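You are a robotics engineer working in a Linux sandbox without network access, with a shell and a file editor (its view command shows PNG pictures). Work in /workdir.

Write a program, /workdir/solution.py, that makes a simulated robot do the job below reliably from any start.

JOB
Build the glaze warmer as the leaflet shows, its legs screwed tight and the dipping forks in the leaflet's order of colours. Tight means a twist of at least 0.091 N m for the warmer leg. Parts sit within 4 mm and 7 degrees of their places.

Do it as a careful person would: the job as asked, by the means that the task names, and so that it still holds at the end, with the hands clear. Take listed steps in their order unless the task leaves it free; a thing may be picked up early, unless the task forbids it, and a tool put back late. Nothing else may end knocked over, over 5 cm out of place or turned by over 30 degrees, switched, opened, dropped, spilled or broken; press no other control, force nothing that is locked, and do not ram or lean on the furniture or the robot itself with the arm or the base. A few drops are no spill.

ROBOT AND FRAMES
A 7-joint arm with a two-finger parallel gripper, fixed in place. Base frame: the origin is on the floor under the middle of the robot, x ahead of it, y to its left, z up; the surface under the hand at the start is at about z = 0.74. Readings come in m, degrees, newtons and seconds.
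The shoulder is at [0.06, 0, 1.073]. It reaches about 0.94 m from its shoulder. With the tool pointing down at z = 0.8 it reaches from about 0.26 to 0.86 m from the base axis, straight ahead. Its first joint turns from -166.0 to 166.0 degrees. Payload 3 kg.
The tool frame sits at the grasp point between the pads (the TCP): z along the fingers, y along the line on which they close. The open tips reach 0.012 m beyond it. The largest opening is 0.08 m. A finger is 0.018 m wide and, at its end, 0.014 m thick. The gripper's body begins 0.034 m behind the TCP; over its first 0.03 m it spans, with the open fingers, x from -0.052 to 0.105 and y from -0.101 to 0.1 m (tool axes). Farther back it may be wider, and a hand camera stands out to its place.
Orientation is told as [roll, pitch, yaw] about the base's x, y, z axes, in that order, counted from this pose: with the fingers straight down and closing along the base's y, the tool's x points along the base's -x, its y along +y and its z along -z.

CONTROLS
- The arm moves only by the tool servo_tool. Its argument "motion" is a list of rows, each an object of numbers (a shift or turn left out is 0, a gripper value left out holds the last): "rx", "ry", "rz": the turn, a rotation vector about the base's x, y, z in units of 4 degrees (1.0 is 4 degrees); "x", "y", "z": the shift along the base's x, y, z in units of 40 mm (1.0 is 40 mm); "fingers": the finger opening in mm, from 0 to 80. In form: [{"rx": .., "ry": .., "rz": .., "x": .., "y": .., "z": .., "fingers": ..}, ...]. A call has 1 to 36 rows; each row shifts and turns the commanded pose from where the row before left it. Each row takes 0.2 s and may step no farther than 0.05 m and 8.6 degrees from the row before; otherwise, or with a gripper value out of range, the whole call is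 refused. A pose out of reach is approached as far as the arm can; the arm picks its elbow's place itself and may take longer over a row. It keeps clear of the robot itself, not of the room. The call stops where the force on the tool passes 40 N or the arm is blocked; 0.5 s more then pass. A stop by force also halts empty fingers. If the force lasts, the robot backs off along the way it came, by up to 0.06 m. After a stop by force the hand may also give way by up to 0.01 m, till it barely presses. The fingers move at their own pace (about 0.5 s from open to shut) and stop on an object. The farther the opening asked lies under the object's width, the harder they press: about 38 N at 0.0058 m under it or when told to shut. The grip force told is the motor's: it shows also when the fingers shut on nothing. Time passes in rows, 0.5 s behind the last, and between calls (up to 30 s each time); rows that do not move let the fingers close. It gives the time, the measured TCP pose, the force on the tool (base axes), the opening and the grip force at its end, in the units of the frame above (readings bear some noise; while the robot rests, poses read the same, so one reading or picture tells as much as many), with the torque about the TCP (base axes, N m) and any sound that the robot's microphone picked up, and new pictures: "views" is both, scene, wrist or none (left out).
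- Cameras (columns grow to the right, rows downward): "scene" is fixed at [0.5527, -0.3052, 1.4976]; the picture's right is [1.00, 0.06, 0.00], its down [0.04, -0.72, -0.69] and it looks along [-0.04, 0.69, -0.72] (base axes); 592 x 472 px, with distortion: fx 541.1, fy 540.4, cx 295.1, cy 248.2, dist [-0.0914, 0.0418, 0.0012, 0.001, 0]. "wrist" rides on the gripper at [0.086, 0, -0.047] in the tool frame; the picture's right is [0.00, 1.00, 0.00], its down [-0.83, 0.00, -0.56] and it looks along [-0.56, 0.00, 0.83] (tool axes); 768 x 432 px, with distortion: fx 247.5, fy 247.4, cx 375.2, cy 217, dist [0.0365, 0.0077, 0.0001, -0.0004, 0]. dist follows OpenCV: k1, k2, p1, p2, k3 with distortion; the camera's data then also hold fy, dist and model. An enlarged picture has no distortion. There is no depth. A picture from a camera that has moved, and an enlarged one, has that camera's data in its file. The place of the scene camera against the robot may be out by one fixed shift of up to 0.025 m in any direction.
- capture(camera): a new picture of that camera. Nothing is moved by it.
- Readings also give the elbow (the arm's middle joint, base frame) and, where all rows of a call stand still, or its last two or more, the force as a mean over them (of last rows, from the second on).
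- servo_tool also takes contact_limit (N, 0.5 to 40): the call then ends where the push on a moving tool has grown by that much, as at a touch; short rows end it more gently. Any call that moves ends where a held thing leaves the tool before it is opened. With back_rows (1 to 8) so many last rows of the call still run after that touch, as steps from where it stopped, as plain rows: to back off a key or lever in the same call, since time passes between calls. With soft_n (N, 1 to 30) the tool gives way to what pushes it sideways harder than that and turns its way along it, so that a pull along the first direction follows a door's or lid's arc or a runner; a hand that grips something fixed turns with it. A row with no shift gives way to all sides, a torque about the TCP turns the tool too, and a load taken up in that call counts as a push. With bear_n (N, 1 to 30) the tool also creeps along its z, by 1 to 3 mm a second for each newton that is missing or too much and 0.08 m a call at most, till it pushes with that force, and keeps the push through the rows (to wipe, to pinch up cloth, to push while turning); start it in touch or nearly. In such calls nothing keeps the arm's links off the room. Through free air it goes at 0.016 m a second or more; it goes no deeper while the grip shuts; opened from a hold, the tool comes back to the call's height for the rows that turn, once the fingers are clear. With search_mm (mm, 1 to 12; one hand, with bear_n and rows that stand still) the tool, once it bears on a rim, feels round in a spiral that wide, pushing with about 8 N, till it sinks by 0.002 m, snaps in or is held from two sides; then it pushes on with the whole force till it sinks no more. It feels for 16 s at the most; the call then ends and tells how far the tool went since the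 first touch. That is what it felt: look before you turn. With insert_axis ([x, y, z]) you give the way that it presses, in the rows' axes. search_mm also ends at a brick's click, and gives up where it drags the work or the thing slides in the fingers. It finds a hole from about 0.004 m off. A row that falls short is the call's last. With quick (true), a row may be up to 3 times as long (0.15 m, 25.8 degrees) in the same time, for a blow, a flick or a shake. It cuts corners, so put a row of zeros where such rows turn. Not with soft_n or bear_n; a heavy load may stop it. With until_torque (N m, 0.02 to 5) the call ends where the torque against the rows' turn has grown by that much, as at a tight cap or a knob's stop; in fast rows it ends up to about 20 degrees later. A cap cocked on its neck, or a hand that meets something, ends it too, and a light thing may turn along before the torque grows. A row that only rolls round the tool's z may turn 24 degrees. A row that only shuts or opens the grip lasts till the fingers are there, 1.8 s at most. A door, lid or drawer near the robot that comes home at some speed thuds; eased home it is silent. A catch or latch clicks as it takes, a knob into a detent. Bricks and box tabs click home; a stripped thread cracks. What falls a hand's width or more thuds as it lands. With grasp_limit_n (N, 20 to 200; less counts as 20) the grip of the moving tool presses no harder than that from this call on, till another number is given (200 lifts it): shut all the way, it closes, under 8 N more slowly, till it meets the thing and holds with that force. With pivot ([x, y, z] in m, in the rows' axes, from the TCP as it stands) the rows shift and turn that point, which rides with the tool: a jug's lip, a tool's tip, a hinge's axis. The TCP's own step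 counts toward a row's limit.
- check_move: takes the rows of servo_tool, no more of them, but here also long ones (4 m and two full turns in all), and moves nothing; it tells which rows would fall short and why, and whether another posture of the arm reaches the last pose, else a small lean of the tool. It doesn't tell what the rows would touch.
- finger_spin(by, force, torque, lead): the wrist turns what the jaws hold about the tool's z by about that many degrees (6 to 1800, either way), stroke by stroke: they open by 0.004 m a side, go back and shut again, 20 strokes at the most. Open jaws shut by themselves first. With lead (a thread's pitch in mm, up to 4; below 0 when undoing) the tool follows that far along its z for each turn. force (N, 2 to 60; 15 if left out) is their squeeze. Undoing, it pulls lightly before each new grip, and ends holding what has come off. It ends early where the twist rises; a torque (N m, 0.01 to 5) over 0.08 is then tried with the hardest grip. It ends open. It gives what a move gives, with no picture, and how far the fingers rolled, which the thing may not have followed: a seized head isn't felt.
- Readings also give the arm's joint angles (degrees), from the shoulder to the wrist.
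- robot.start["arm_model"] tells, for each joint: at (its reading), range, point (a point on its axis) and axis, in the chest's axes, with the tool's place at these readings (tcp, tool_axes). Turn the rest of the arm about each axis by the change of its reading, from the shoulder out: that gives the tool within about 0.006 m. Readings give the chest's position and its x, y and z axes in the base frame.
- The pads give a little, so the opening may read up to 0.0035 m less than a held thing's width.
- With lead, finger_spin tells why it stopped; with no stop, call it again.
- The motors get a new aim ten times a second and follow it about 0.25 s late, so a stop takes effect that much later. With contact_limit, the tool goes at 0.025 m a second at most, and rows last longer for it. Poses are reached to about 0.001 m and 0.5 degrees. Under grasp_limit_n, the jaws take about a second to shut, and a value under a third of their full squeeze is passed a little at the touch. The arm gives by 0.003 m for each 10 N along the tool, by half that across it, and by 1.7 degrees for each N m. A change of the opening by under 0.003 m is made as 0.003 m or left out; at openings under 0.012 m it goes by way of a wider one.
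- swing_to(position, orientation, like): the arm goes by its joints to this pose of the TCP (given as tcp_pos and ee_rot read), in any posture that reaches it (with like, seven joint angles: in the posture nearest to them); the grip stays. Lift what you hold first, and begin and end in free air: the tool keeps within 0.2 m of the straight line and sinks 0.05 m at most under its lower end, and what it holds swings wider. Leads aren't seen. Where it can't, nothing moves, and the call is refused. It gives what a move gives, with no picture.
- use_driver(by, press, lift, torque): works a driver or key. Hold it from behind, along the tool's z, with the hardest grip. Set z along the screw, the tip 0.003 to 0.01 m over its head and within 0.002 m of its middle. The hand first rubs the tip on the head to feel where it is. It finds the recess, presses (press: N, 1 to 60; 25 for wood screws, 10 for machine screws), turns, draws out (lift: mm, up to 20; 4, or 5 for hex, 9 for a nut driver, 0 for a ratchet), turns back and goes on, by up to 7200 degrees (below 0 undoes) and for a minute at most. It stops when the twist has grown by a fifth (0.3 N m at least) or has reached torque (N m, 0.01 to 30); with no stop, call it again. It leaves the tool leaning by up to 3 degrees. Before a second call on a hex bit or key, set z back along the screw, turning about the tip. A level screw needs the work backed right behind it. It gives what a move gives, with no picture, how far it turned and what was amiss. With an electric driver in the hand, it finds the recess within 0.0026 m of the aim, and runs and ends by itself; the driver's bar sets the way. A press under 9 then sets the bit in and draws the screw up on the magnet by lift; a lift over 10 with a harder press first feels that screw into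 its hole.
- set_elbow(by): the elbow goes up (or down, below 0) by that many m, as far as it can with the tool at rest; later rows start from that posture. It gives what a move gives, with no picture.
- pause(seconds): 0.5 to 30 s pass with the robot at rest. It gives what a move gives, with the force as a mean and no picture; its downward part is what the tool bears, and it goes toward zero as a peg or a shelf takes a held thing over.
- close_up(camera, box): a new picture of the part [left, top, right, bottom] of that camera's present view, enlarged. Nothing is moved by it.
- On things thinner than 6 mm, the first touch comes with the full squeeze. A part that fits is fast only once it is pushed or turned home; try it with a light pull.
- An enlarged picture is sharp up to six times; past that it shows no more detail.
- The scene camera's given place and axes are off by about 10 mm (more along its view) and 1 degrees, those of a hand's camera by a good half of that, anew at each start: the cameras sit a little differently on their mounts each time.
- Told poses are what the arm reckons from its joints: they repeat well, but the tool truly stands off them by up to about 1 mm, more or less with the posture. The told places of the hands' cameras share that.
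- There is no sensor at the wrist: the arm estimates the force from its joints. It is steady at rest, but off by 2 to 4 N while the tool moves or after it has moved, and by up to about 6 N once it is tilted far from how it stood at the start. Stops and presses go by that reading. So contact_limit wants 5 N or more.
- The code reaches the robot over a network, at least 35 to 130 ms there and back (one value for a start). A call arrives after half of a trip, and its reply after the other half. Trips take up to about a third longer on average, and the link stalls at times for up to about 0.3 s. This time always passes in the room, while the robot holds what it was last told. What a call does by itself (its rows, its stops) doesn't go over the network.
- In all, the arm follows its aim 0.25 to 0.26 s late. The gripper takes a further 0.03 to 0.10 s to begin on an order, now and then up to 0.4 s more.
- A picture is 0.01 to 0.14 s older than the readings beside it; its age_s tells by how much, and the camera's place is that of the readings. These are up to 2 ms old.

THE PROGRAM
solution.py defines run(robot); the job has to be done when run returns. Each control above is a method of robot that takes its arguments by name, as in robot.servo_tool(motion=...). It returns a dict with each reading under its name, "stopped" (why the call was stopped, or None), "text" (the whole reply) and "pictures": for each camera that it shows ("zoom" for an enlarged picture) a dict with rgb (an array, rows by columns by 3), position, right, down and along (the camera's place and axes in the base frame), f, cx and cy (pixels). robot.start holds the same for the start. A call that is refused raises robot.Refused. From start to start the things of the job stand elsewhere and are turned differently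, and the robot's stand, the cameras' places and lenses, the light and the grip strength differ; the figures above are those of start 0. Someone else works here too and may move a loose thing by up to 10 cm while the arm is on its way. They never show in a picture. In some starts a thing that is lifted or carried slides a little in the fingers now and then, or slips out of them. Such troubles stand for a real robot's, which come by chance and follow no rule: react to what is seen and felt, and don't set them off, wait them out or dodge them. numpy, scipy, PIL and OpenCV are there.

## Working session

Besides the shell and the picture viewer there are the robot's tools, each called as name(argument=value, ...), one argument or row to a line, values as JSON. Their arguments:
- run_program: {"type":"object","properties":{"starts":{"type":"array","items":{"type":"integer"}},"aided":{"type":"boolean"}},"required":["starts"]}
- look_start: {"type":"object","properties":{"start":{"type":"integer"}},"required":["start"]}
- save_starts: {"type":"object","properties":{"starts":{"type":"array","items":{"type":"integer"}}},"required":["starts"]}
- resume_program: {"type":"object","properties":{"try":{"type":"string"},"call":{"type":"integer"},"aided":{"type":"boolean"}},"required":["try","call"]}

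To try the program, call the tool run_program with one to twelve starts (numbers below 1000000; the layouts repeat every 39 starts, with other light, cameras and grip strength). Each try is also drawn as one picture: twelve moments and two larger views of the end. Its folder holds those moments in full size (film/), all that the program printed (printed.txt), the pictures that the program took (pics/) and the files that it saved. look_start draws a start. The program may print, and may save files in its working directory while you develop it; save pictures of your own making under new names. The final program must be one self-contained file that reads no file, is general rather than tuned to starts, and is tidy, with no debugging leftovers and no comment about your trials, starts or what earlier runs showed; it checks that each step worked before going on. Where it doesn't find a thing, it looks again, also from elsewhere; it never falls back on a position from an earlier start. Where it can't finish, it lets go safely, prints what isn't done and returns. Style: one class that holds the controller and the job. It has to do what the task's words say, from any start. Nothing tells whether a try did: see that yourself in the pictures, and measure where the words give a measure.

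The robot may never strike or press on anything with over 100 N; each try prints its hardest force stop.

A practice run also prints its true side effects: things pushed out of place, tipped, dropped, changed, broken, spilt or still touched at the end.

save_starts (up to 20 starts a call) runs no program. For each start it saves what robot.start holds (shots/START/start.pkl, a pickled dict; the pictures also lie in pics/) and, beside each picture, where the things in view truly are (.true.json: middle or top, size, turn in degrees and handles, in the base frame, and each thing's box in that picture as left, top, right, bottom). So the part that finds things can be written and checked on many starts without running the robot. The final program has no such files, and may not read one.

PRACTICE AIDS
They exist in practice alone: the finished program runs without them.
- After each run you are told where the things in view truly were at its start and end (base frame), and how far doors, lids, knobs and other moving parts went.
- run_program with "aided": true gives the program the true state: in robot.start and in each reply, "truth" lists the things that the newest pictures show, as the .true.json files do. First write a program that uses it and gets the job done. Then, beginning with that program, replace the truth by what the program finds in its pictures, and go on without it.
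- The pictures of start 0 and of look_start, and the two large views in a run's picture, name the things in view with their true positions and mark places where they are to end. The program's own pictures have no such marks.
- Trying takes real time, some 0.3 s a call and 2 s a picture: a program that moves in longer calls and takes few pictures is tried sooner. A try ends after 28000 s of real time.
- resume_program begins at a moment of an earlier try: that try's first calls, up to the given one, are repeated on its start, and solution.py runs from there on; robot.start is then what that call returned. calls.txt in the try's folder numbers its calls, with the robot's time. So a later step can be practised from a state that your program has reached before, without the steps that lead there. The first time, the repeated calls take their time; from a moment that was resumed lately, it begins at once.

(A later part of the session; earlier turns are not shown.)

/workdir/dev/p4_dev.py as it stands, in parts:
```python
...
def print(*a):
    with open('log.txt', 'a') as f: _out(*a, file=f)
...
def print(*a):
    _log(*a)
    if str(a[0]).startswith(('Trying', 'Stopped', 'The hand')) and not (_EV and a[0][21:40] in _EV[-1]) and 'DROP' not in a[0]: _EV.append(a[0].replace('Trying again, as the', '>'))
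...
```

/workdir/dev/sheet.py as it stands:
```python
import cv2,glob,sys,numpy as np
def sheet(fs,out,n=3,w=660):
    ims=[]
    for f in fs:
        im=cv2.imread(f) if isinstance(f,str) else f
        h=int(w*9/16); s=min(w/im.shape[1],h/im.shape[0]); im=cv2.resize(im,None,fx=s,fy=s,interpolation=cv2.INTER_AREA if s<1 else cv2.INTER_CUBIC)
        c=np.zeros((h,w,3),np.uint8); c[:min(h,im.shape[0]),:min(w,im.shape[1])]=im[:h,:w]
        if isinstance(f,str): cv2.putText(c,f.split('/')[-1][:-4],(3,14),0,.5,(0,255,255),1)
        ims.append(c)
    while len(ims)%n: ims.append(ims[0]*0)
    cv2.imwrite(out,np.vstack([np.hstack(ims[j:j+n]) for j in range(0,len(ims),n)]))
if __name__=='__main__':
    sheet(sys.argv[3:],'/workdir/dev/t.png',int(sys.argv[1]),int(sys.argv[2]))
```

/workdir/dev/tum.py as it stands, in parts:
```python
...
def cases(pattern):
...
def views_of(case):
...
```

```bash
cd /workdir; sed -n 1,330p dev/p3_move.py
```

```text
    # ---- Moving ----

    def note(self, reply):
        """Takes the readings of a reply, and tells why the call was stopped, if it was."""
        self.reply = reply
        self.tool = frame(reply["tcp_pos"], tool_axes(*reply["ee_rot"][::-1]))
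        self.opening = reply["gripper_width"]
        if self.held:
            self.held.pose = self.tool @ self.grip
        return reply.get("stopped")

    def follow(self, poses, opening=None, **options):
        """Takes the tool through the poses, one to a row, and tells why it stopped early, if it did."""
        rows = [row_between(a, b) for a, b in zip([self.tool] + poses, poses)]
        if opening is not None:
            rows[0]["fingers"] = opening / MM
        for first in range(0, len(rows), 36):
            stopped = self.note(self.robot.servo_tool(motion=rows[first:first + 36], **options))
            if self.held and (self.opening < MM or "left the tool" in (stopped or "")):
                thing, self.held = self.held, None
                self.lose(thing, "slipped out of the fingers")
            if stopped:
                return stopped
        return None

    def move(self, *goals, opening=None):
        """Goes through free air, straight from goal to goal."""
        poses = [self.tool]
        for goal in goals:
            if goal is goals[-1] or np.abs(goal - poses[-1]).max() > 0.002:
                poses += path(poses[-1], goal)
        stopped = self.follow([drawn_in(pose) for pose in poses[1:]], opening)
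        if stopped or np.linalg.norm((self.tool - drawn_in(goals[-1]))[:3, 3]) > 0.01:
            raise RuntimeError(f"the arm did not arrive: {stopped or 'it fell short'}")

    def feel_to(self, goal, force, stride):
        """Goes to the goal in short strides, and tells whether a touch ended that."""
        return bool(self.follow(path(self.tool, goal, stride, eased=False), contact_limit=force))

    def set_fingers(self, opening):
        for _ in range(3):
            if not self.note(self.robot.servo_tool(motion=[{"fingers": opening / MM}])):
                break

    def obstacles(self, but=None):
        return np.vstack([np.zeros((0, 3))] + [carry(thing.pose, thing.kind.cloud) for thing in self.things
                                               if thing is not but and thing is not self.held])

    def clearance(self, tool, opening, points, load=False):
        """How far the hand stays from the points that it reaches down to (0.03 m at most).

        With load, the held thing counts too, and so does the height over lower points and the board.
        """
        parts = [(tool, np.vstack([HAND, finger_boxes(opening)]))]
        if slant_of(tool) > 20:
            parts.append((frame(wrist_of(tool), turn(bearing(tool[:3, 3]))), WRIST))
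        if load and self.held:
            parts.append((tool @ self.grip, self.held.kind.bounds))
        lowest = min(carry(pose, corners(boxes))[:, 2].min() for pose, boxes in parts)
        points = points[points[:, 2] > lowest - (0.03 if load else 0.5 * MM)]
        room = min(gap_to(boxes, local(pose, points)) for pose, boxes in parts)
        return min(room, lowest - self.board) if load or lowest < self.board + 0.002 else room

    def route(self, goal, opening=None):
        """The corners of a level way to over the goal that clears all in its path; a load is kept low."""
        points, opening = self.obstacles(), max(self.opening, opening or 0)
        ways, straight = [[self.tool, goal]], path(self.tool, goal, 0.012, eased=False)
        far = max(map(stretch, straight)) > max(ARM_LENGTH - 0.01, stretch(self.tool), stretch(goal)) + MM
        if far or (max(map(slant_of, straight)) > 32 and not all(map(supple, straight[:-1]))):
            ways = [[self.tool, at_ease(self.tool), at_ease(goal), goal]]
        elif self.held:
            side = np.cross(UP, unit(goal[:3, 3] - self.tool[:3, 3]))
            bends = [shifted(straight[int(share * len(straight))], aside * side)
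                     for aside in (0.035, -0.035, 0.07, -0.07, 0.11, -0.11) for share in (0.3, 0.55, 0.8)]
            ways += [[self.tool, bend, goal] for bend in bends
                     if self.on_board(bend[:3, 3]) and stretch(bend) < ARM_LENGTH - 0.02]
        best, least = None, np.inf
        for way in ways:
            level = max(self.tool[2, 3], goal[2, 3])
            detour = 0.15 * sum(apart(a[:3, 3], b[:3, 3]) for a, b in zip(way, way[1:])) + 0.004 * len(way)
            for pose in way[:1] + [pose for a, b in zip(way, way[1:]) for pose in path(a, b, 0.012, eased=False)]:
                while level + detour < least and self.clearance(at_level(pose, level), opening, points, True) < 0.015:
                    level += 0.005
            if level + detour < least:
                best, least = [at_level(pose, level) for pose in way], level + detour
        return best

    def travel(self, goal, opening=None):
        route = self.route(goal, opening)
        if opening is not None and route[0][2, 3] > self.tool[2, 3] + MM:
            self.move(route[0])
        self.move(*route, goal, opening=opening)

    def look_at(self, point, distance, yaw=None, pitch=10):
        """Sets the hand camera on the point, as nearly from the given side as the arm can."""
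        yaw, points = bearing(point) if yaw is None else yaw, self.obstacles()
        for farther, lean, aside in product((0, 0.05, 0.1), range(0, 50, 10), (0, 20, -20)):
            axes = tool_axes(yaw + aside, pitch - lean)
            tool = frame(point - axes @ (CAMERA_PLACE + (distance + farther) * CAMERA_VIEW), axes)
            if reachable(tool) and stretch(tool) < ARM_LENGTH - 0.01 and self.clearance(tool, 0.08, points, True) > 0.02:
                return self.travel(tool, None if self.held else 0.08)
        raise RuntimeError("a place to look at is out of reach")

    # ---- Taking stock ----

    @property
    def middle(self):
        return carry(self.base.pose, MM * np.array([55.0, 0, 0]))

    @property
    def outward(self):
        """The heading across the base, away from the robot."""
        return bearing(self.middle) + wrap(2 * (yaw_of(self.base.pose) + 90 - bearing(self.middle))) / 2

    def on_board(self, place):
        return cv2.pointPolygonTest(self.floor, place[:2].tolist(), True) > 0.025

    def first_views(self):
        yield self.wide
        yield self.view(self.robot.start["pictures"]["scene"], on_hand=False)
        ahead = bearing(self.tool[:3, 3])
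        for aside in (0, 30, -30, 60, -60, 90, -90):
            self.look_at(SHOULDER * [1, 1, 0] + 0.6 * heading(ahead + aside) + WORKTOP * UP, 0.42)
            yield self.capture()

    def find_base(self):
        """Finds the base, and with its help the camera's place on the hand."""
        for view in self.first_views():
            pose = self.spot_base(view, (-0.9, -1), (1, 1), 0.004)
            if pose is None:
                continue
            self.base.pose = pose
            self.look_at(self.middle, 0.33, self.outward, 15)
            pose = self.spot_base(self.capture(), self.middle - 0.3, self.middle + 0.3, 0.002)
            if pose is None:
                continue
            self.base.pose, self.things, views = pose, [self.base], []
            for distance, aside, pitch in ((0.33, 0, 15), (0.28, 0, 30), (0.3, -80, 10), (0.3, 100, 10), (0.22, 0, -5)):
                self.look_at(self.middle, distance, self.outward + aside, pitch)
                views.append(self.close_up(carry(self.base.pose, self.base.kind.points), 0.02))
            if self.calibrate(views):
                return
            self.things, self.mount = [], np.eye(4)
        raise RuntimeError("the base was not found")

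    def read_leaflet(self):
        """Reads the forks' order off the leaflet's plan."""
        for aside, back in ((0, 0), (0.1, 0.04), (-0.1, 0.04), (0.25, 0), (-0.25, 0)):
            place = self.middle + aside * heading(self.outward - 90) - back * heading(self.outward) + 0.24 * UP
            self.travel(frame(place, tool_axes(self.outward, -25)), 0.08)
            view = self.capture()
            red = self.coloured(view.rgb, "red").astype(np.uint8)
            grey = cv2.blur(self.coloured(view.rgb, "grey").astype(np.float32), (51, 51))
            spots = [centre for centre, area in blobs(cv2.morphologyEx(red, cv2.MORPH_OPEN, np.ones((7, 7))), 80)]
            for centre in sorted(spots, key=lambda centre: -grey[int(centre[1]), int(centre[0])])[:4]:
                plan = self.read_plan(self.enlarge(centre - [80, 40], centre + [80, 40]))
                if plan:
                    self.fork_order = plan[0]
                    self.things.append(self.thing("leaflet", plan[1]))
                    return
        raise RuntimeError("the leaflet could not be read")

    def look_round(self):
        """Sets of views: of the place where a part was lost, then of the whole board."""
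        if self.lost_at is not None:
            views = []
            for aside, radius in ((0, 0.13), (70, 0.15), (-60, 0.25)):
                self.look_at(self.lost_at + 0.04 * UP, 0.2 + radius, bearing(self.lost_at) + aside)
                views.append(self.close_up(self.lost_at + np.vstack([radius * circle(12), 0.07 * circle(8) + 0.13 * UP])))
                if len(views) > 1:
                    yield views
        for places, aside in (((-0.28, 0, 0.28), 0), ((0.42, 0.14, -0.14, -0.42), 20), ((-0.35, -0.1, 0.1, 0.35), -30)):
            views = []
            for along in places:
                place = self.middle + along * heading(self.outward - 90) + 0.11 * heading(self.outward)
                self.look_at(place, 0.37, self.outward + aside, 0)
                views.append(self.enlarge((115, 5), (635, 297)))
            yield views

    def missing(self):
        return {name: count - len(self.named(name)) for name, count in PARTS.items() if len(self.named(name)) < count}

    def survey(self):
        """Finds the parts that aren't accounted for."""
        rounds = self.look_round()
        while self.missing():
            views = next(rounds, None)
            if views is None:
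                raise RuntimeError("not found: " + ", ".join(self.missing()))
            for name, count in self.missing().items():
                again = self.detect_rod if KINDS[name].slim else self.detect_stray
                poses = self.detect(views, name, count) if self.floor is None else again(views, name)
                self.things += [self.thing(name, pose) for pose in poses]

    def note_racks(self):
        """Adds the racks that the parts stand in, and the stretch of board that all of them span."""
        for rack, names in (("leg rack", ["leg"]), ("fork rack", [colour + " fork" for colour in FORK_COLOURS])):
            row = np.array([thing.pose[:3, 3] for name in names for thing in self.named(name)])
            x, y, _ = np.linalg.svd(row - row.mean(0))[2][0]
            pose = frame(row.mean(0), turn(np.degrees(np.arctan2(y, x))))
            self.things.append(self.thing(rack, at_level(pose, self.board)))
        self.things.append(self.thing("plate rest", at_level(self.named("plate")[0].pose, self.board)))
        self.floor = cv2.convexHull(np.float32([point[:2] for thing in self.things if thing.name != "leaflet"
                                                for point in ([thing.pose[:3, 3]] if len(thing.kind.tubes)
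                                                              else carry(thing.pose, corners(thing.kind.boxes)))]))

    def lose(self, thing, how):
        """Strikes a part off the stock, so that it is looked for again, and breaks off the work."""
        self.lost_at = at_level(thing.pose, self.board)[:3, 3]
        self.things = [other for other in self.things if other is not thing]
        raise RuntimeError(f"the {thing.name} {how}")

    def track_base(self):
        """Finds the base again, with all that it bears, within 0.12 m of where it was."""
        mark, span = next((plate for plate in self.named("plate") if plate.seat), self.base), steps(-0.12, 0.12, 0.006)
        for aside in (0, 40, -40):
            self.look_at(self.middle, 0.38, self.outward + aside, 20)
            view, pose = self.close_up(self.middle + 0.2 * circle(12)), mark.pose
            for _ in range(2):
                pose, share = self.settle([view], mark, self.settle([view], mark, pose, 0.008)[0], 0.003)
                if share > 0.7:
                    return self.shift(self.base, at_level(pose, mark.pose[2, 3]) @ np.linalg.inv(mark.pose) @ self.base.pose)
                turned = [mark.pose @ frame([0, 0, 0], turn(angle)) for angle in range(-30, 31, 3)]
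                pose = self.best_of([view], mark, mark.pose, [
                    self.best_of([view], mark, pose, [shifted(pose, [x, y, 0]) for x in span for y in span], 0.003)
                    for pose in turned], 0.003)
        raise RuntimeError("the base was not found again")

    # ---- Choosing a grasp ----

    def effort(self, tool, way, opening, points):
        """How awkward it is for the arm to come down that way to the pose; infinite where it can't."""
        room = 0.03 if reachable(tool) and supple(tool) else 0.0
        for higher in (0, 0.012, 0.025, 0.05) if slant_of(tool) > 8 else (0,):
            if room >= 0.002:
                room = min(room, self.clearance(shifted(tool, higher * way), opening, points))
        if room < 0.002:
            return np.inf
        aside = abs(angles_of(tool)[0] - bearing(tool[:3, 3]))
        return 30 * max(0.0, 1 - room / 0.014) ** 2 + 300 * max(0.0, stretch(tool) - 0.69) + aside / 45 + strain(tool)

    def taking(self, pose, held, points):
        return held.odd + self.effort(pose @ held.reach, way_out(pose @ held.shut), jaws(held, 5), points)

    def setting(self, kind, pose, held, points):
        return self.effort(pose @ held.shut, UP, jaws(held, kind.spare), points)

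    def plan(self, thing, seats):
        """The hold and the one of the seats that suit both taking the thing and setting it, with the effort."""
        points, lying, best, least = self.obstacles(but=thing), fallen(thing.kind, thing.pose), None, np.inf
        for holds in seating_holds(thing.kind, lying):
            efforts = [self.taking(thing.pose, held, points) if held.odd < least else np.inf for held in holds]
            for index in np.argsort(efforts)[:1 if thing.kind.round and not lying else None]:
                for seat in seats if efforts[index] < least else ():
                    total = efforts[index] + self.setting(thing.kind, seat, holds[index], points)
                    if total < least:
                        best, least = (holds[index], seat), total
        return best, least

    def plan_detour(self, thing, seats, most):
        """A hold, and an empty place from which the thing is easier to seat; each step takes less effort than most."""
        def easiest(rated, count, more=lambda held: 0):
            bound = min(min(effort + more(held) for effort, held in rated) + 12, most)
            rated = [(effort, held) for effort, held in rated if effort + more(held) < bound]
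            return rated[::len(rated) // count + 1]

        kind, points = thing.kind, self.obstacles(but=thing)
        first = easiest([(self.taking(thing.pose, held, points), held) for held in moving_holds(kind, thing.pose)], 12,
                        lambda held: strain(resting(kind, UP, 0) @ held.shut))
        then = []
        for holds in seating_holds(kind, kind.slim):
            alike = kind.round and not kind.slim
            efforts = [min(self.setting(kind, seat, held, points) for seat in seats) for held in holds[:1 if alike else None]]
            then += zip(cycle(efforts), holds)
        then = easiest(then, 12, lambda held: held.odd + strain(resting(kind, UP, 0) @ held.reach))
        grid = floor_grid(self.floor[:, 0].min(0), self.floor[:, 0].max(0), 0.018).reshape(-1, 3) + self.board * UP
        ground = np.minimum(points, [np.inf, np.inf, self.board + (0.007 if kind.slim else 0.85 * kind.top)])
        best, least = None, np.inf
        for place in filter(self.on_board, grid[np.argsort(apart(grid, thing.pose[:3, 3]))] if first and then else ()):
            way = 30 * apart(place, thing.pose[:3, 3])
            for pose in (resting(kind, place, yaw) for yaw in range(0, 360, 30)):
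                room = gap_to(kind.bounds, local(pose, ground))
                cost = way + 400 * (0.03 - room)
                if room < 0.01 or cost + min(e for e, _ in first) + min(e for e, _ in then) > least:
                    continue
                second = min(effort + self.taking(pose, held, points) for effort, held in then)
                for effort, held in first if second < most else ():
                    if cost + second + effort < least:
                        effort += self.setting(kind, pose, held, points)
                        if effort < most and cost + second + effort < least:
                            best, least = (held, pose), cost + second + effort
        return best

    # ---- Taking and setting ----

    def locate(self, thing):
        """Measures where a thing under the hand lies, and tells how far that is from where it was noted."""
        kind = thing.kind
        sweep = np.hypot(*kind.cloud[:, :2].T).max() * circle(12) + kind.top * UP
        view = self.close_up(carry(thing.pose, np.vstack([kind.cloud, sweep])))
        pose, share = (self.settle_rod if fallen(thing.kind, thing.pose) else self.settle)([view], thing, thing.pose, 0.008)
        if share < 0.6:
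            self.lose(thing, "is not where it was")
        off, thing.pose, thing.home = misfit(kind, pose, thing.pose), pose, pose
        return off

    def take(self, thing, held, seat):
        """Grips the thing and lifts it to carry it to the seat; False if it lies otherwise than was planned for."""
        def poised(height):
            tool = thing.pose @ held.reach
            return shifted(tool, (top_of(thing) + height - tool[2, 3]) * way_out(thing.pose @ held.shut))

        kind, planned = thing.kind, thing.pose
        for _ in range(4):
            self.travel(poised(0.04), jaws(held, 5))
            off = self.locate(thing)
            if misfit(kind, thing.pose, planned) > 0.012:
                return False
            if off < 0.005:
                break
        tool = thing.pose @ held.reach
        self.move(poised(0.022))
        if not self.feel_to(tool, 8, 0.004) and held.raised:
            self.feel_to(shifted(tool, -held.raised * thing.pose[:3, 0]), 6, 0.001)
        if self.tool[2, 3] > tool[2, 3] + 0.003:
            self.things = [other for other in self.things if other.seat or other.kind.slim or other.name not in PARTS]
            self.lose(thing, "could not be reached for something in the way")
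        self.set_fingers(0)
        if not max(MM, held.width - 0.004) < self.opening < held.width + 0.004:
```

```bash
cd /workdir; sed -n 330,620p dev/p3_move.py; cat dev/p4_dev.py; cat dev/x7.py
```

```text
        if not max(MM, held.width - 0.004) < self.opening < held.width + 0.004:
            self.lose(thing, "was missed by the fingers")
        self.held, self.hold, self.grip = thing, held, np.linalg.inv(held.shut)
        self.grip[[0, 2], 3] += local(self.tool, tool[:3, 3])[[0, 2]]
        self.follow(path(self.tool, shifted(self.tool, 0.012 * UP), 0.004))
        self.move(self.route(self.over(seat))[0])
        self.see_grip(self.close_up(self.reach_of_held()))
        if local(thing.pose, self.tool[:3, 3])[2] - held.shut[2, 3] > kind.slack * MM:
            raise RuntimeError(f"the {thing.name} slid too far in the fingers")
        return True

    def over(self, seat):
        """The tool's pose that holds the held thing a little over the mouth of this seat."""
        return shifted(seat @ np.linalg.inv(self.grip), (self.held.kind.entry * MM + 0.016) * UP)

    def reach_of_held(self):
        """Points that span the held thing, also if it has slid."""
        points = carry(self.held.pose, self.held.kind.points)
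        return np.vstack([points, points - self.held.kind.slack * MM * UP])

    def see_grip(self, view):
        """Measures how the held thing sits in the fingers, be it slid or tipped."""
        def best(pose, *ranges):
            held = np.linalg.inv(pads) @ pose
            return self.best_of([view], thing, pose, [
                shifted(pads @ frame([x * MM, y * MM, 0], turn(0, tip)) @ held, -sunk * MM * UP)
                for x, y, sunk, tip in product(*ranges)], 0.5 * MM)

        thing, kind, pads = self.held, self.held.kind, self.tool @ frame(PAD_MIDDLE * UP)
        grooved = kind.slim and not self.hold.raised
        across = [0] if grooved else steps(-2, 2, 1)
        slid = best(thing.pose, across, steps(-3, 3, 0.75), steps(-4, kind.top / MM - kind.tips, 0.8), [0])
        tipped = best(slid, across, [0], steps(-6, 6, 0.8), steps(-15, 15, 1.5))
        fits = []
        for pose, play, doubt in ((thing.pose, 0.3, 0), (slid, 0.3, 0.02), (tipped, 2, 0.12 if grooved else 0.04)):
            spread = (0.7 if grooved else 1.5, 1.0, 1.5, play, play if grooved else 3, 0 if kind.round else 2)
            pose, share = self.refine([view], thing, pose, spread, pads)
            fits.append((share - doubt, pose))
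        share, thing.pose = max(fits, key=lambda fit: fit[0])
        self.grip = np.linalg.inv(self.tool) @ thing.pose
        return share

    def see_support(self, view, support, place):
        """Measures where the thing stands that takes a part at this place, if the view shows enough of it."""
        if self.visible(view, support, support.pose).sum() < 30:
            return support.pose
        pivot, pose = frame(carry(support.pose, place[:3, 3])), support.pose
        spread = (1.5, 1.5, 0.7, 0.2, 0.2, 0 if support.kind.round else 0.5)
        for _ in range(2):
            pose, share = self.refine([view], support, pose, spread, pivot, windows=(2.5, 1.5, 1.0, 0.7, 0.5))
            if share > 0.7:
                self.shift(support, levelled(pose, support.pose[2, 3]))
                return pose
            pose = self.settle([view], support, support.pose, 0.005)[0]
        raise RuntimeError(f"the {support.name} is not where it was")

    def shift(self, thing, pose):
        """Notes a thing's new pose, and that of all that sits on it."""
        change, thing.pose = pose @ np.linalg.inv(thing.pose), pose
        for other in self.things:
            if other.seat and other.seat[0] is thing:
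                self.shift(other, change @ other.pose)

    def line_up(self, support, place):
        """Brings the held thing over its seat, and gives the tool's pose that seats it."""
        thing, seat = self.held, support.pose @ place
        self.travel(self.over(seat))
        for _ in range(4):
            mouth = seat[:3, 3] + thing.kind.entry * MM * UP + 0.03 * circle(8)
            view = self.close_up(np.vstack([self.reach_of_held(), mouth]))
            self.see_grip(view)
            seat = self.see_support(view, support, place) @ place
            goal = self.over(frame(seat[:3, 3], (support.pose @ place)[:3, :3]))
            if thing.kind.slim and slant_of(goal) < 1.5:
                plumb = frame(goal[:3, 3], tool_axes(angles_of(goal)[0]))
                goal = shifted(plumb, ((goal - plumb) @ self.grip)[:3, 3])
            askew = np.linalg.norm(angles_of(goal) - angles_of(self.tool))
            if askew < 0.8 and apart(goal[:3, 3], self.tool[:3, 3]) < 0.002:
                break
            self.move(goal)
        return shifted(self.tool, seat[:3, 3] - thing.pose[:3, 3])

    def let_go(self, thing):
        self.held = None
        self.set_fingers(jaws(self.hold, thing.kind.spare))
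        self.move(at_level(self.tool, top_of(thing) + 0.04))

    def set_down(self, pose):
        thing = self.held
        if fallen(thing.kind, pose):
            self.feel_to(shifted(self.line_up(self.ground, pose), -0.002 * UP), 6, 0.003)
        else:
            self.insert(self.ground, pose)
        thing.pose = pose
        self.let_go(thing)

    def free_hand(self):
        """Puts back what is held, else lowers it till it rests, and draws the hand back."""
        try:
            if self.held:
                self.set_down(self.held.home)
        except (RuntimeError, self.robot.Refused):
            if self.held:
                self.feel_to(shifted(self.tool, (self.board - self.held.pose[2, 3]) * UP), 6, 0.004)
        self.held = None
        self.set_fingers(min(0.08, self.opening + 0.008))
        self.move(at_level(self.tool, max(self.tool[2, 3], self.board + 0.2)))

    def insert(self, support, place):
        """Lowers the held thing into its seat."""
        thing, entry = self.held, self.held.kind.entry * MM
        for _ in range(4):
            goal = self.line_up(support, place)
            level = (goal @ self.grip)[2, 3] + min(0.002, entry / 2)
            if not self.feel_to(shifted(goal, (entry + 0.003) * UP), 7, 0.004):
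                self.feel_to(shifted(goal, -0.002 * UP), 7, 0.0015)
            if thing.pose[2, 3] > level:
                self.follow([self.tool] * 2, bear_n=8, search_mm=3, insert_axis=[0, 0, -1])
            if self.hold.raised:
                self.see_grip(self.close_up(carry(thing.pose, thing.kind.points)))
            if thing.pose[2, 3] < level:
                return
        raise RuntimeError(f"the {thing.name} did not go into its seat")

    def free_sweep(self, leg, seat):
        """The tool's pose from which to turn a leg at this seat, and the angle of a stroke."""
        place = carry(seat, grasps(leg.kind)[0].shut[:3, 3])
        yaws, points = bearing(place) + np.arange(-70, 171, 10), self.obstacles(but=leg)
        free = [self.clearance(frame(place, tool_axes(yaw)), 0.026, points) > 0.004 for yaw in yaws]
        sweeps = [(yaws[last], 10 * (last - first)) for last in range(len(yaws))
                  for first in range(max(0, last - 15), last) if all(free[first:last + 1])]
        if not sweeps:
            raise RuntimeError("there is no room to turn the leg")
        start, stroke = max(sweeps, key=lambda sweep: (sweep[1], -abs(sweep[0] - angles_of(self.tool)[0])))
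        return frame(place, tool_axes(start)), stroke

    def screw_tight(self, leg):
        """Turns a leg that stands in its hole, stroke by stroke, till it is tight."""
        start, stroke = self.free_sweep(leg, leg.pose)
        if np.linalg.norm(start[:3, 3] - self.tool[:3, 3]) > 0.006 or slant_of(self.tool) > 1.5:
            self.set_fingers(0.026)
            self.travel(shifted(start, 0.055 * UP))
            self.locate(leg)
            start, stroke = self.free_sweep(leg, leg.pose)
            self.move(shifted(start, 0.045 * UP))
            if self.feel_to(start, 8, 0.004):
                raise RuntimeError("the fingers met something on their way to the leg")
        for turned in range(0, 360 * (THREAD_TURNS + 2), stroke):
            torque = TIGHT * (1.5 if turned < 360 * (THREAD_TURNS + 1) else 1.15)
            stopped = self.note(self.robot.finger_spin(by=stroke, force=15, torque=torque, lead=THREAD_PITCH))
            if stopped:
                leg.tight = "torque" in stopped
                break
            self.move(frame(self.tool[:3, 3], start[:3, :3]))
        self.let_go(leg)
        if not leg.tight:
            leg.seat = None
            raise RuntimeError("the leg did not come tight")
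        leg.pose = leg.seat[0].pose @ leg.seat[1]

    # ---- The job ----

    def put_in(self, thing, support, place):
        """Sets a loose part at that place of the support, or first where it is to be had; False if neither can be."""
        loosed = support.pose @ shifted(place, thing.kind.drop * MM * UP)
        seats = all_turns(loosed) if thing.kind.round else [loosed]
        plan, effort = self.plan(thing, seats)
        movable = fallen(thing.kind, thing.pose) or not thing.kind.slim
        detour = effort > 35 and movable and self.plan_detour(thing, seats, effort - 12)
        if detour and self.take(thing, *detour):
            self.set_down(detour[1])
        if detour or not plan:
            return bool(detour)
        held, seat = plan
        if thing.name == "leg" and not fallen(thing.kind, thing.pose):
            start, _ = self.free_sweep(thing, loosed)
            seat = frame(loosed[:3, 3], (start @ np.linalg.inv(held.shut))[:3, :3])
        if self.take(thing, held, seat):
            self.insert(support, np.linalg.inv(support.pose) @ seat)
            self.held, thing.pose, thing.seat = None, support.pose @ place, (support, place)
            if thing.name == "leg":
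                thing.pose = shifted(thing.pose, thing.kind.drop * MM * UP)
            else:
                self.let_go(thing)
        return True

    def advance(self, name, support, place):
        """Does the next thing toward seating a part of that name, and tells whether it is seen to sit there."""
        self.survey()
        for thing in self.named(name):
            if thing.seat and thing.seat[1] is place:
                if name == "leg" and not thing.tight:
                    self.screw_tight(thing)
                self.confirm(thing)
                return True
        loose = sorted((thing for thing in self.named(name) if not thing.seat),
                       key=lambda thing: (not fallen(thing.kind, thing.pose), apart(thing.pose[:3, 3], self.middle)))
        if not any(self.put_in(thing, support, place) for thing in loose):
            raise RuntimeError(f"the {name} can't be reached")
        return False

    def fit(self, name, support, place):
        """Works till a part of that name is seen to sit at that place of the support."""
        troubles, upset = 0, False
        for _ in range(20):
            try:
                if upset:
                    self.free_hand()
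                    self.track_base()
                    upset = False
                if self.advance(name, support, place):
                    return
            except (RuntimeError, self.robot.Refused) as trouble:
                troubles, upset = troubles + 1, True
                if troubles > 6:
                    raise
                print(f"Trying again, as {trouble}.")
        raise RuntimeError(f"the {name} is not in its place")

    def confirm(self, thing):
        """Checks that the part sits in its seat, from more sides if the first view leaves a doubt."""
        kind, seen = thing.kind, None
        for aside in (None, 0, 70, -70):
            if aside is not None:
                self.look_at(thing.pose[:3, 3], 0.16 + kind.top, self.outward + aside)
            view = self.close_up(carry(thing.pose, kind.cloud))
            for pose in (thing.pose, None):
                pose = self.settle([view], thing, thing.pose, 0.01)[0] if pose is None else pose
                pose, share = self.refine([view], thing, pose, (2, 2, 1, 2, 2, 0 if kind.round else 3),
                                          windows=(3, 2, 1.2, 0.7, 0.5))
                if share > 0.65:
                    if misfit(kind, pose, thing.pose) < 0.004:
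                        return
                    seen = pose
        if thing.tight:
            raise RuntimeError("the leg does not stand true")
        if seen is None:
            self.lose(thing, "is not seen in its seat")
        thing.pose, thing.seat = seen, None
        raise RuntimeError(f"the {thing.name} sits askew")

    def steps(self):
        """The leaflet's steps: each part, what takes it, and its place on that."""
        rack = local(self.base.pose, self.named("leg rack")[0].pose[:3, 3])[:2] / MM
        steps = [("leg", "base", x, y, -6) for x, y in sorted(LEG_HOLES, key=lambda hole: -apart(hole, rack))]
        steps += [("holder", "base", 0, 0, -RECESS), ("tealight", "holder", 0, 0, HOLDER_FLOOR),
                  ("screen", "holder", 0, 0, RECESS), ("plate", "base", 0, 0, PLATE_TOP)]
        steps += [("cup", "base", x, y, -RECESS) for x, y in CUP_HOLES]
        steps += [("pot", "plate", 0, 0, -14), ("lid", "pot", 0, 0, 44)]
        steps += [(colour + " fork", "plate", x, y, -55) for colour, (x, y) in zip(self.fork_order, FORK_HOLES)]
        return [(name, support, frame(MM * np.array(place, float))) for name, support, *place in steps]

    def build(self):
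        left = ["all of the job"]
        try:
            self.find_base()
            self.read_leaflet()
            self.survey()
            self.note_racks()
            steps = self.steps()
            for index, (name, support, place) in enumerate(steps):
                left = [step[0] for step in steps[index:]]
                self.fit(name, self.named(support)[0], place)
            left = ["the last check"]
            self.look_at(self.middle + 0.08 * UP, 0.24, self.outward + 90)
            for name, support, place in steps:
                if name not in ("leg", "holder", "tealight", "screen"):
                    self.fit(name, self.named(support)[0], place)
            print("The glaze warmer is built.")
        except (RuntimeError, self.robot.Refused) as trouble:
            print(f"Stopped, as {trouble}. Not done: {', '.join(left)}.")
        try:
            self.free_hand()
        except (RuntimeError, self.robot.Refused) as trouble:
            print(f"The hand could not be drawn back, as {trouble}.")



def run(robot):
    GlazeWarmer(robot).build()


# ==== development hooks ====
import time as _time, os as _os, pickle as _pickle, traceback as _tb
np.set_printoptions(suppress=True, precision=2, linewidth=200)
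_T0 = _time.time()
_out = print
def print(*a):
    with open('log.txt', 'a') as f: _out(*a, file=f)
def _p(pose): return f"{np.round(pose[:3,3]*1000,1)} yaw {yaw_of(pose):.1f} lean {lean_of(pose):.1f}"
class _Spy:
    def __init__(s, robot): s.r = robot; s.start = robot.start; s.Refused = robot.Refused; s.n = 0; s.pics = 0
    def __getattr__(s, name):
        f = getattr(s.r, name)
        def call(**kw):
            r = f(**kw); s.n += 1; s.pics += name in ('capture', 'close_up')
            k = {a: b for a, b in kw.items() if a != 'motion'}
            if 'tcp_pos' in r:
                print(f"   #{s.n} t{r['clock']:.0f} {name} {len(kw.get('motion', []))} {k} -> {np.array(r['tcp_pos'])*1000} {r['ee_rot']} F{r['force']} T{r['torque']} w{r['gripper_width']*1000:.1f}" + (f" J{np.round(r['joint angles']).astype(int)}" if np.hypot(*r['ee_rot'][:2]) > 20 else '') + (f" STOP {r['stopped']}" if r['stopped'] else ''))
                if name != 'servo_tool' or 'search_mm' in kw or 'sound' in r['text'].lower() or 'out of reach' in r['text']:
                    print('      TEXT', ' | '.join(l for l in r['text'].splitlines() if not l.startswith(('clock','tcp_pos','ee_rot','force:','torque:','gripper_w','finger_force','joint','elbow','chest','truth'))))
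            else: print(f"   #{s.n} {name} {k}")
            return r
        return call
def _hook(name, before=None, after=None):
    f = getattr(GlazeWarmer, name)
    def g(self, *a, **k):
        if before:
            t = before(self, *a, **k)
            if t: print(t)
        r = f(self, *a, **k)
        if after: print(after(self, r, *a, **k))
        return r
    setattr(GlazeWarmer, name, g)
def _draw(self, view, pairs, tag):
    im = view.rgb[..., ::-1].copy()
    for thing, pose in pairs:
        pts = outline(thing.kind, pose, view.pose[:3, 3])[0][self.visible(view, thing, pose)]
        for u in project(view, pts): cv2.circle(im, (int(u[0]*16), int(u[1]*16)), 16, (0, 255, 0), -1, cv2.LINE_AA, 4)
    cv2.imwrite(f"o{self.robot.n:03d}_{tag}.jpg", im)
_SN = []
def _snap(s, tag, thing):
    ix = lambda t: next((i for i, o in enumerate(s.things) if o is t), None)
    _SN.append(dict(tag=tag, call=s.robot.n, pic=s.robot.pics, mount=s.mount, slate=s.slate, tool=s.tool, opening=s.opening, thing=ix(thing), held=ix(s.held), grip=s.grip, hold=s.hold,
                    things=[(t.name, t.pose.copy(), t.seat and (ix(t.seat[0]), t.seat[1])) for t in s.things], floor=getattr(s, 'floor', None)))
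    _pickle.dump(_SN, open('snaps.pkl', 'wb'))
def _sup(s, r, view, support, place):
    _draw(s, view, [(s.held, s.held.pose), (support, r)], s.held.name.replace(' ', '_'))
    return f"  support {support.name} n {s.visible(view, support, r).sum()} share {s.refine([view], support, r, (.1,.1,.1,0,0,0), windows=(.5,))[1]:.2f} shift {(carry(r, place[:3,3])-carry(s._old, place[:3,3]))*1000} dyaw {wrap(yaw_of(r)-yaw_of(s._old)):.2f}; held-seat {(s.held.pose[:3,3]-carry(r, place[:3,3]))*1000} lean {lean_of(s.held.pose):.2f}"
_EV = []
def _ev(s, t):
    _EV.append(f"#{s.robot.n} {t}"); return '!!' + t
_hook('calibrate', after=lambda s, r, v: f"CAL {r} mount {s.mount[:3,3]*1000} {Rotation.from_matrix(s.mount[:3,:3]).as_rotvec(degrees=True)} base {_p(s.base.pose)} slate {s.slate}")
_hook('read_leaflet', after=lambda s, r: f"ORDER {s.fork_order} {_p(s.named('leaflet')[0].pose)}")
_hook('note_racks', after=lambda s, r: 'SURVEY ' + '; '.join(f"{t.name} {np.round(t.pose[:2,3]*1000)}" for t in s.things))
_hook('detect', before=lambda s, v, n, c: s.floor is not None and (_snap(s, 'detect', None) or ''), after=lambda s, r, v, n, c: f"  detect {n} {[_p(p) for p in r]}")
_hook('detect_stray', after=lambda s, r, v, n: f"  STRAY {n} {len(v)} " + ' '.join(f"{a:.2f}" for a, _ in s.found) + f" {[_p(p) for p in r]}")
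_hook('detect_rod', before=lambda s, v, n: _snap(s, 'detect', None) or '', after=lambda s, r, v, n: f"  detect_rod {n} {[_p(p) for p in r]}")
_hook('settle_rod', after=lambda s, r, v, t, p, w: f"  settle_rod {len(v)} share {r[1]:.2f} misfit {misfit(t.kind, r[0], p)*1000:.1f} {_p(r[0])}")
_hook('fit', before=lambda s, n, *a: f"FIT {n} real {_time.time()-_T0:.0f}s")
def _pl(t, r): return f"pick {angles_of(t.pose@r[0].reach)} put {angles_of(r[1]@r[0].shut)} at z {r[0].shut[2,3]*1000:.0f} odd {r[0].odd} w {r[0].width*1000:.0f}" if r else 'None'
_hook('plan', after=lambda s, r, t, seat: f"  plan {t.name} {r[1]:.0f} " + _pl(t, r[0]))
_hook('take', before=lambda s, t, g, seat: f"  take {t.name} at {_p(t.pose)}", after=lambda s, r, t, g, seat: f"  took {r}")
_hook('lose', before=lambda s, t, how: _ev(s, f"{t.name} {how} (lift {(t.pose[2,3]-t.home[2,3])*1000:.0f} way {apart(t.pose[:3,3],t.home[:3,3])*1000:.0f})"))
_hook('plan_detour', before=lambda s, t, x, m: _snap(s, 'relay', t) or '', after=lambda s, r, t, x, m: (_ev(s, f"detour {t.name}") if r else ' no detour') + f" from {_p(t.pose)} to {r and _p(r[1])} " + _pl(t, r))
_hook('track_base', before=lambda s: f"!!track_base from {_p(s.base.pose)}", after=lambda s, r: f"!!base {_p(s.base.pose)}")
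def _g0(s, v): _snap(s, 'grip', s.held); s._g = s.grip.copy(); return ''
def _g1(s, r, v):
    d = (s.grip[:3,3] - s._g[:3,3]) * 1000; a = np.degrees(Rotation.from_matrix(s.grip[:3,:3] @ s._g[:3,:3].T).as_rotvec()); t = s.held
    if np.abs(d).max() > 3.2 or r < 0.7 or np.abs(a).max() > 2.5:
        _draw(s, v, [(t, t.pose)], 'slid'); print(_ev(s, f"{t.name} slid {np.round(d)} {np.round(a)} sh{r:.2f} lift {(t.pose[2,3]-t.home[2,3])*1000:.0f} way {apart(t.pose[:3,3],t.home[:3,3])*1000:.0f}"))
    return f"  grip share {r:.2f} {s.grip[:3,3]*1000} axis {np.degrees(s.grip[:2,2])}"
_hook('see_grip', before=_g0, after=_g1)
_hook('see_support', before=lambda s, v, sup, pl: setattr(s, '_old', sup.pose) or '', after=_sup)
_hook('line_up', after=lambda s, r, *a: f"  goal {r[:3,3]*1000}")
_refine = GlazeWarmer.refine
def _r(s, views, t, pose, spread, pivot=None, windows=(1.5, 1.0, 0.7, 0.5)):
    r = _refine(s, views, t, pose, spread, pivot, windows)
    if spread[:5] == (2, 2, 1, 2, 2):
        _snap(s, 'confirm', t); print(f"  CONFIRM {t.name} share {r[1]:.2f} off {(r[0][:3,3]-t.pose[:3,3])*1000} lean {lean_of(r[0]):.1f} dyaw {wrap(yaw_of(r[0])-yaw_of(t.pose)):.1f} misfit {misfit(t.kind, r[0], t.pose)*1000:.1f}")
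        if r[1] <= .65 or misfit(t.kind, r[0], t.pose) >= .004: _draw(s, views[0], [(t, r[0])], 'doubt'); _ev(s, f"doubt {t.name} {r[1]:.2f} {misfit(t.kind, r[0], t.pose)*1000:.0f}")
    return r
GlazeWarmer.refine = _r
_settle = GlazeWarmer.settle
def _s(self, views, thing, pose, within, depths=(0,)):
    if any(thing is t for t in self.things) and thing.name != 'base': _snap(self, 'settle', thing)
    r = _settle(self, views, thing, pose, within, depths)
    if any(thing is t for t in self.things) and thing.name != 'base': print(f"  settle {thing.name} share {r[1]:.2f} shift {(r[0][:3,3]-pose[:3,3])*1000}")
    return r
GlazeWarmer.settle = _s
_follow = GlazeWarmer.follow
def _f(s, poses, opening=None, **o):
    if 'search_mm' in o: _ev(s, 'search ' + s.held.name)
    return _follow(s, poses, opening, **o)
GlazeWarmer.follow = _f
_log = print
def print(*a):
    _log(*a)
    if str(a[0]).startswith(('Trying', 'Stopped', 'The hand')) and not (_EV and a[0][21:40] in _EV[-1]) and 'DROP' not in a[0]: _EV.append(a[0].replace('Trying again, as the', '>'))
_run = run
def run(robot):
    try: _run(_Spy(robot))
    except Exception as e: print(_tb.format_exc()[-1500:]); _out('EXC', repr(e))
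    robot.capture(camera='wrist'); robot.capture(camera='scene')
    print(f"END real {_time.time()-_T0:.0f}s"); _out(' | '.join(_EV)[:900]); print('EVENTS', ' | '.join(_EV))

_DROP = lambda t: t.name in ('holder', 'tealight', 'screen', 'cup', 'pot', 'lid')
_line_up = GlazeWarmer.line_up
_done = set()
_TRUE = dict(holder='candle holder', tealight='tealight', screen='wind screen', cup='dip cup', pot='glaze pot', lid='glaze pot lid')
def _lu(self, support, place):
    thing = self.held; key = (thing.name, tuple(np.round(place[:3, 3], 3)))
    if _DROP(thing) and key not in _done and support is not self.ground:
        _done.add(key); rng = np.random.default_rng(int(abs(self.tool[0,3])*1e6))
        poses = [self.tool]
        for goal in self.route(self.over(support.pose @ place)): poses += path(poses[-1], goal)
        k = max(1, int(len(poses) * rng.uniform(.1, .92))); tip = rng.uniform(-35, 35) * (rng.random() < .6)
        poses = poses[:k+1]
        if tip: poses += path(poses[-1], shifted(poses[-1] @ frame([0, 0, 0], turn(0, tip)), 0.012 * UP))
        rows = [row_between(a, b) for a, b in zip(poses, poses[1:])]
        rows[-1]['fingers'] = min(80, self.opening / MM + 12); rows.append({'x': 0})
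        for i in range(0, len(rows), 36): self.note(self.robot.servo_tool(motion=rows[i:i+36]))
        self.held = None; self._tr = thing.name; self.lose(thing, f'DROP{tip:.0f}')
    return _line_up(self, support, place)
GlazeWarmer.line_up = _lu
def _cu(self, low, high, _f=GlazeWarmer.enlarge):
    v = _f(self, low, high)
    if self.floor is not None and self.missing(): _snap(self, 'detect', None)
    return v
GlazeWarmer.enlarge = _cu
_sv = GlazeWarmer.survey
def _survey(self):
    name = getattr(self, '_tr', None); self._tr = None
    if name:
        self.look_at(self.lost_at, 0.45)
        r = self.robot.capture(camera='wrist'); tr = r.get('truth') or []
        tr = tr.get('things', tr) if isinstance(tr, dict) else tr
        print('TRUTH', name, [(t['centre'], t['tilt'], t['yaw']) for t in tr if t['name'] == _TRUE[name]])
        for vs in self.look_round():
            if len(vs) == 3: break
    return _sv(self)
GlazeWarmer.survey = _survey
def _build(self):
    try:
        self.find_base(); self.read_leaflet(); self.survey(); self.note_racks()
        for name, support, place in self.steps():
            if 'fork' in name: break
            if support != 'base' and not any(t.seat for t in self.named(support)): continue
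            try: self.fit(name, self.named(support)[0], place)
            except RuntimeError as e:
                print('Stopped', name, e)
                for n, c in self.missing().items(): PARTS[n] -= c
                self.lost_at = None; self.free_hand()
    except RuntimeError as e: print('Stopped', e)
    self.free_hand()
GlazeWarmer.build = _build
```

```bash
cd /workdir/dev; cat t5.py; cat snap.py; cat ed.py; cat tum.py; ls ../runs | grep -c 033; grep -h -A3 "TRUTH screen" ../runs/033_start0/log.txt | cut -c1-250
```

```text
from tum import *
from collections import Counter
for run,name in (('033_start0','screen'),('033_start12','tealight'),('033_start1','cup')):
  for c in cases(run):
    g,V,w,extra,tr=views_of(c)
    if not tr or c[1]!=name or tr[1]<80: continue
    r=g.detect_stray(V,name); print(run,name,tr,[f'{s:.2f}/{lean_of(p):.0f}' for s,p in g.found])
    if not r: continue
    t=g.thing(name,r[0]); g.things.append(t); pts=g.obstacles(but=t); C=Counter()
    for flip in (0,1):
        pose=t.pose@frame([0,0,t.kind.top],turn(0,180)) if flip else t.pose
        print(' axis bearing',np.degrees(np.arctan2(pose[1,2],pose[0,2])),'place bearing',bearing(pose[:3,3]))
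        for h in moving_holds(t.kind,pose):
            T=pose@h.reach
            if slant_of(T)<57 and abs(T[2,1])<.1:
                print('   ',angles_of(T).round(),reachable(T),supple(T),wrist_joints(T).round(),round(g.clearance(T,jaws(h,5),pts)*1000,1),round(g.taking(pose,h,pts),1)) if abs(slant_of(T)-45)<3 or abs(slant_of(T)-35)<3 else 0
import sys,pickle,glob,time
exec(open('/workdir/dev/final.py').read())
from vis0 import loadpic
from sheet import sheet
from truth import truth
np.set_printoptions(suppress=True,precision=2,linewidth=200)
def snaps(run): return pickle.load(open(f'/workdir/runs/{run}/snaps.pkl','rb'))
def pics(run): return sorted(glob.glob(f'/workdir/runs/{run}/pics/*.png'),key=lambda f:int(f.split('/')[-1].split('_')[0]))[2:]
def load(run,s):
    st=int(run.split('start')[1]); g=GlazeWarmer(SimpleNamespace(start=pickle.load(open(f'/workdir/shots/{st%39}/start.pkl','rb'))))
    g.mount,g.slate,g.tool,g.opening,g.grip,g.hold,g.floor=(s[k] for k in('mount','slate','tool','opening','grip','hold','floor'))
    g.things=[g.thing(n,p) for n,p,_ in s['things']]
    for t,(_,_,seat) in zip(g.things,s['things']): t.seat=seat and (g.things[seat[0]],seat[1])
    g.base=g.things[0]; g.held=None if s['held'] is None else g.things[s['held']]
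    return g,g.view(loadpic(pics(run)[s['pic']-1+(s['tag']=='confirm' and run<'020')])),(None if s['thing'] is None else g.things[s['thing']])
def drawn(g,v,pairs,every=False):
    im=v.rgb[...,::-1].copy()
    for t,p in pairs:
        P=outline(t.kind,p,v.pose[:3,3])[0]
        for u in project(v,P if every else P[g.visible(v,t,p)]): cv2.circle(im,(int(u[0]*16),int(u[1]*16)),16,(0,255,0),-1,cv2.LINE_AA,4)
    return im
import re
class F:
    def __init__(s,p): s.p='/workdir/dev/'+p; s.s=open(s.p).read()
    def __enter__(s): return s
    def __exit__(s,t,*a):
        if t is None: open(s.p,'w').write(s.s)
    def rep(s,a,b,n=1):
        assert s.s.count(a)>=1 and (n==0 or s.s.count(a)==n),(s.s.count(a),a)
        s.s=s.s.replace(a,b)
    def method(s,name,new):
        m=re.search(r'    def '+name+r'\(.*?(?=\n    def |\n    @|\n    # ----|\n\n\ndef |\Z)',s.s,re.S); assert m,name
        s.s=s.s[:m.start()]+(new.strip('\n')+'\n' if new.strip() else '')+s.s[m.end()+(0 if new.strip() else 1):]
    def func(s,name,new):
        m=re.search(r'^def '+name+r'\(.*?(?=\n\n\n|\Z)',s.s,re.S|re.M); assert m,name
        s.s=s.s[:m.start()]+new.strip('\n')+s.s[m.end():]
from snap import *
import re,ast
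def cases(pattern):
    out=[]
    for d in sorted(glob.glob(f'/workdir/runs/{pattern}')):
        run=d.split('/')[-1]; L=open(d+'/log.txt').read().splitlines(); S=snaps(run); P=pics(run); call=0
        for l in L:
            m=re.match(r'\s+#(\d+) ',l)
            if m: call=int(m[1])
            if l.startswith('TRUTH'):
                name=l.split()[1]; tr=ast.literal_eval(l[l.index('['):])
                ss=[s for s in S if s['call']>call]
                if not ss or ss[0]['tag']!='detect': continue
                out.append((run,name,tr,ss,P))
    return out
def views_of(case):
    run,name,tr,ss,P=case; g,v,_=load(run,ss[0]); cam=np.linalg.inv(v.tool)@v.told; V=[]; seen=set()
    for s in ss:
        if s['tag']=='detect' and s['pic'] not in seen and len(V)<3 and s['call']<=ss[0]['call']+9:
            seen.add(s['pic']); V.append(load(run,s)[1])
    w=g.view(loadpic(P[ss[0]['pic']-2])); w.tool=w.told@np.linalg.inv(cam); w.opening=.08
    extra=[load(run,s)[1] for s in ss[:3] if s['tag']=='settle'][:1]
    known=[t.pose[:3,3] for t in g.named(name)]
    tr=[t for t in tr if not any(apart(np.array(t[0]),k)<.008 for k in known)] or [None]
    return g,V,w,extra,tr[0]
if __name__=='__main__':
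    ims=[]
    for c in cases('032_*'):
        g,V,w,extra,tr=views_of(c)
        odd=tr is None or tr[1]>2 or tr[0][2]>.7505+KINDS[c[1]].top/2+.003
        if odd: print(c[0],c[1],tr,len(V),len(extra)); ims.append(V[0].rgb[...,::-1].copy())
    sheet(ims,'/workdir/dev/t.png',4,400)
10
TRUTH screen [([0.331, 0.539, 0.777], 90, 115.0)]
   #270 t816 servo_tool 6 {} -> [344.  487.8 989.8] [0.1, 10.1, 59.7] F[1.6, 1.1, -0.1] T[-0.17, 0.13, 0.13] w80.1
   #271 close_up {'camera': 'wrist', 'box': [201, 97, 558, 297]}
   #272 t817 servo_tool 1 {} -> [ 343.8  487.5 1007.4] [0.2, 10.1, 59.7] F[1.3, 0.2, 0.1] T[-0.01, 0.13, 0.11] w80.1
```

```bash
cd /workdir/dev; cat > t6.py <<'EOF'
from tum import *
import os
cs=[]
for run in sorted(glob.glob('/workdir/runs/03[23]_*')):
    run=run.split('/')[-1]
    for c in cases(run):
        g,V,w,extra,tr=views_of(c)
        if tr and tr[1]>20: print(run,c[1],tr)
EOF
python3 t6.py; grep -h "Stopped" ../runs/033*/log.txt
```

```text
032_start0 tealight ([0.429, 0.393, 0.785], 90, -150.0)
032_start1 screen ([0.186, 0.762, 0.756], 180, -168.0)
032_start10 holder ([0.407, 0.442, 0.768], 32, -55.0)
032_start10 tealight ([0.393, 0.435, 0.769], 90, 45.0)
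032_start10 pot ([0.832, 0.361, 0.765], 180, -9.0)
032_start2 screen ([0.356, 0.62, 0.775], 22, 20.0)
032_start2 pot ([0.498, 0.35, 0.858], 59, -23.0)
032_start3 cup ([0.635, 0.242, 0.775], 29, -149.0)
032_start3 cup ([0.635, 0.242, 0.775], 29, -149.0)
032_start4 cup ([0.636, 0.227, 0.777], 90, -43.0)
032_start6 cup ([0.591, 0.277, 0.777], 42, 70.0)
033_start0 screen ([0.331, 0.539, 0.777], 90, 115.0)
033_start0 pot ([0.635, 0.309, 0.779], 41, -60.0)
033_start1 cup ([0.408, 0.426, 0.788], 98, 29.0)
033_start1 pot ([0.516, 0.325, 0.845], 53, 86.0)
033_start10 tealight ([0.43, 0.388, 0.78], 23, 118.0)
033_start10 screen ([0.336, 0.474, 0.766], 180, 109.0)
033_start10 pot ([0.605, 0.357, 0.778], 22, -51.0)
033_start12 tealight ([0.394, 0.562, 0.769], 90, 45.0)
033_start12 lid ([0.585, 0.587, 0.766], 145, -146.0)
033_start13 screen ([0.43, 0.454, 0.792], 24, -67.0)
033_start13 cup ([0.64, 0.359, 0.777], 38, -100.0)
033_start2 screen ([0.479, 0.405, 0.792], 26, 2.0)
033_start4 pot ([0.708, 0.409, 0.8], 139, -129.0)
033_start8 lid ([0.684, 0.482, 0.756], 145, 63.0)
Stopped screen the screen can't be reached
Stopped cup the cup can't be reached
Stopped tealight the tealight can't be reached
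Stopped lid the lid can't be reached
Stopped screen the screen can't be reached
Stopped pot not found: pot
Stopped pot not found: pot
Stopped lid not found: lid
```

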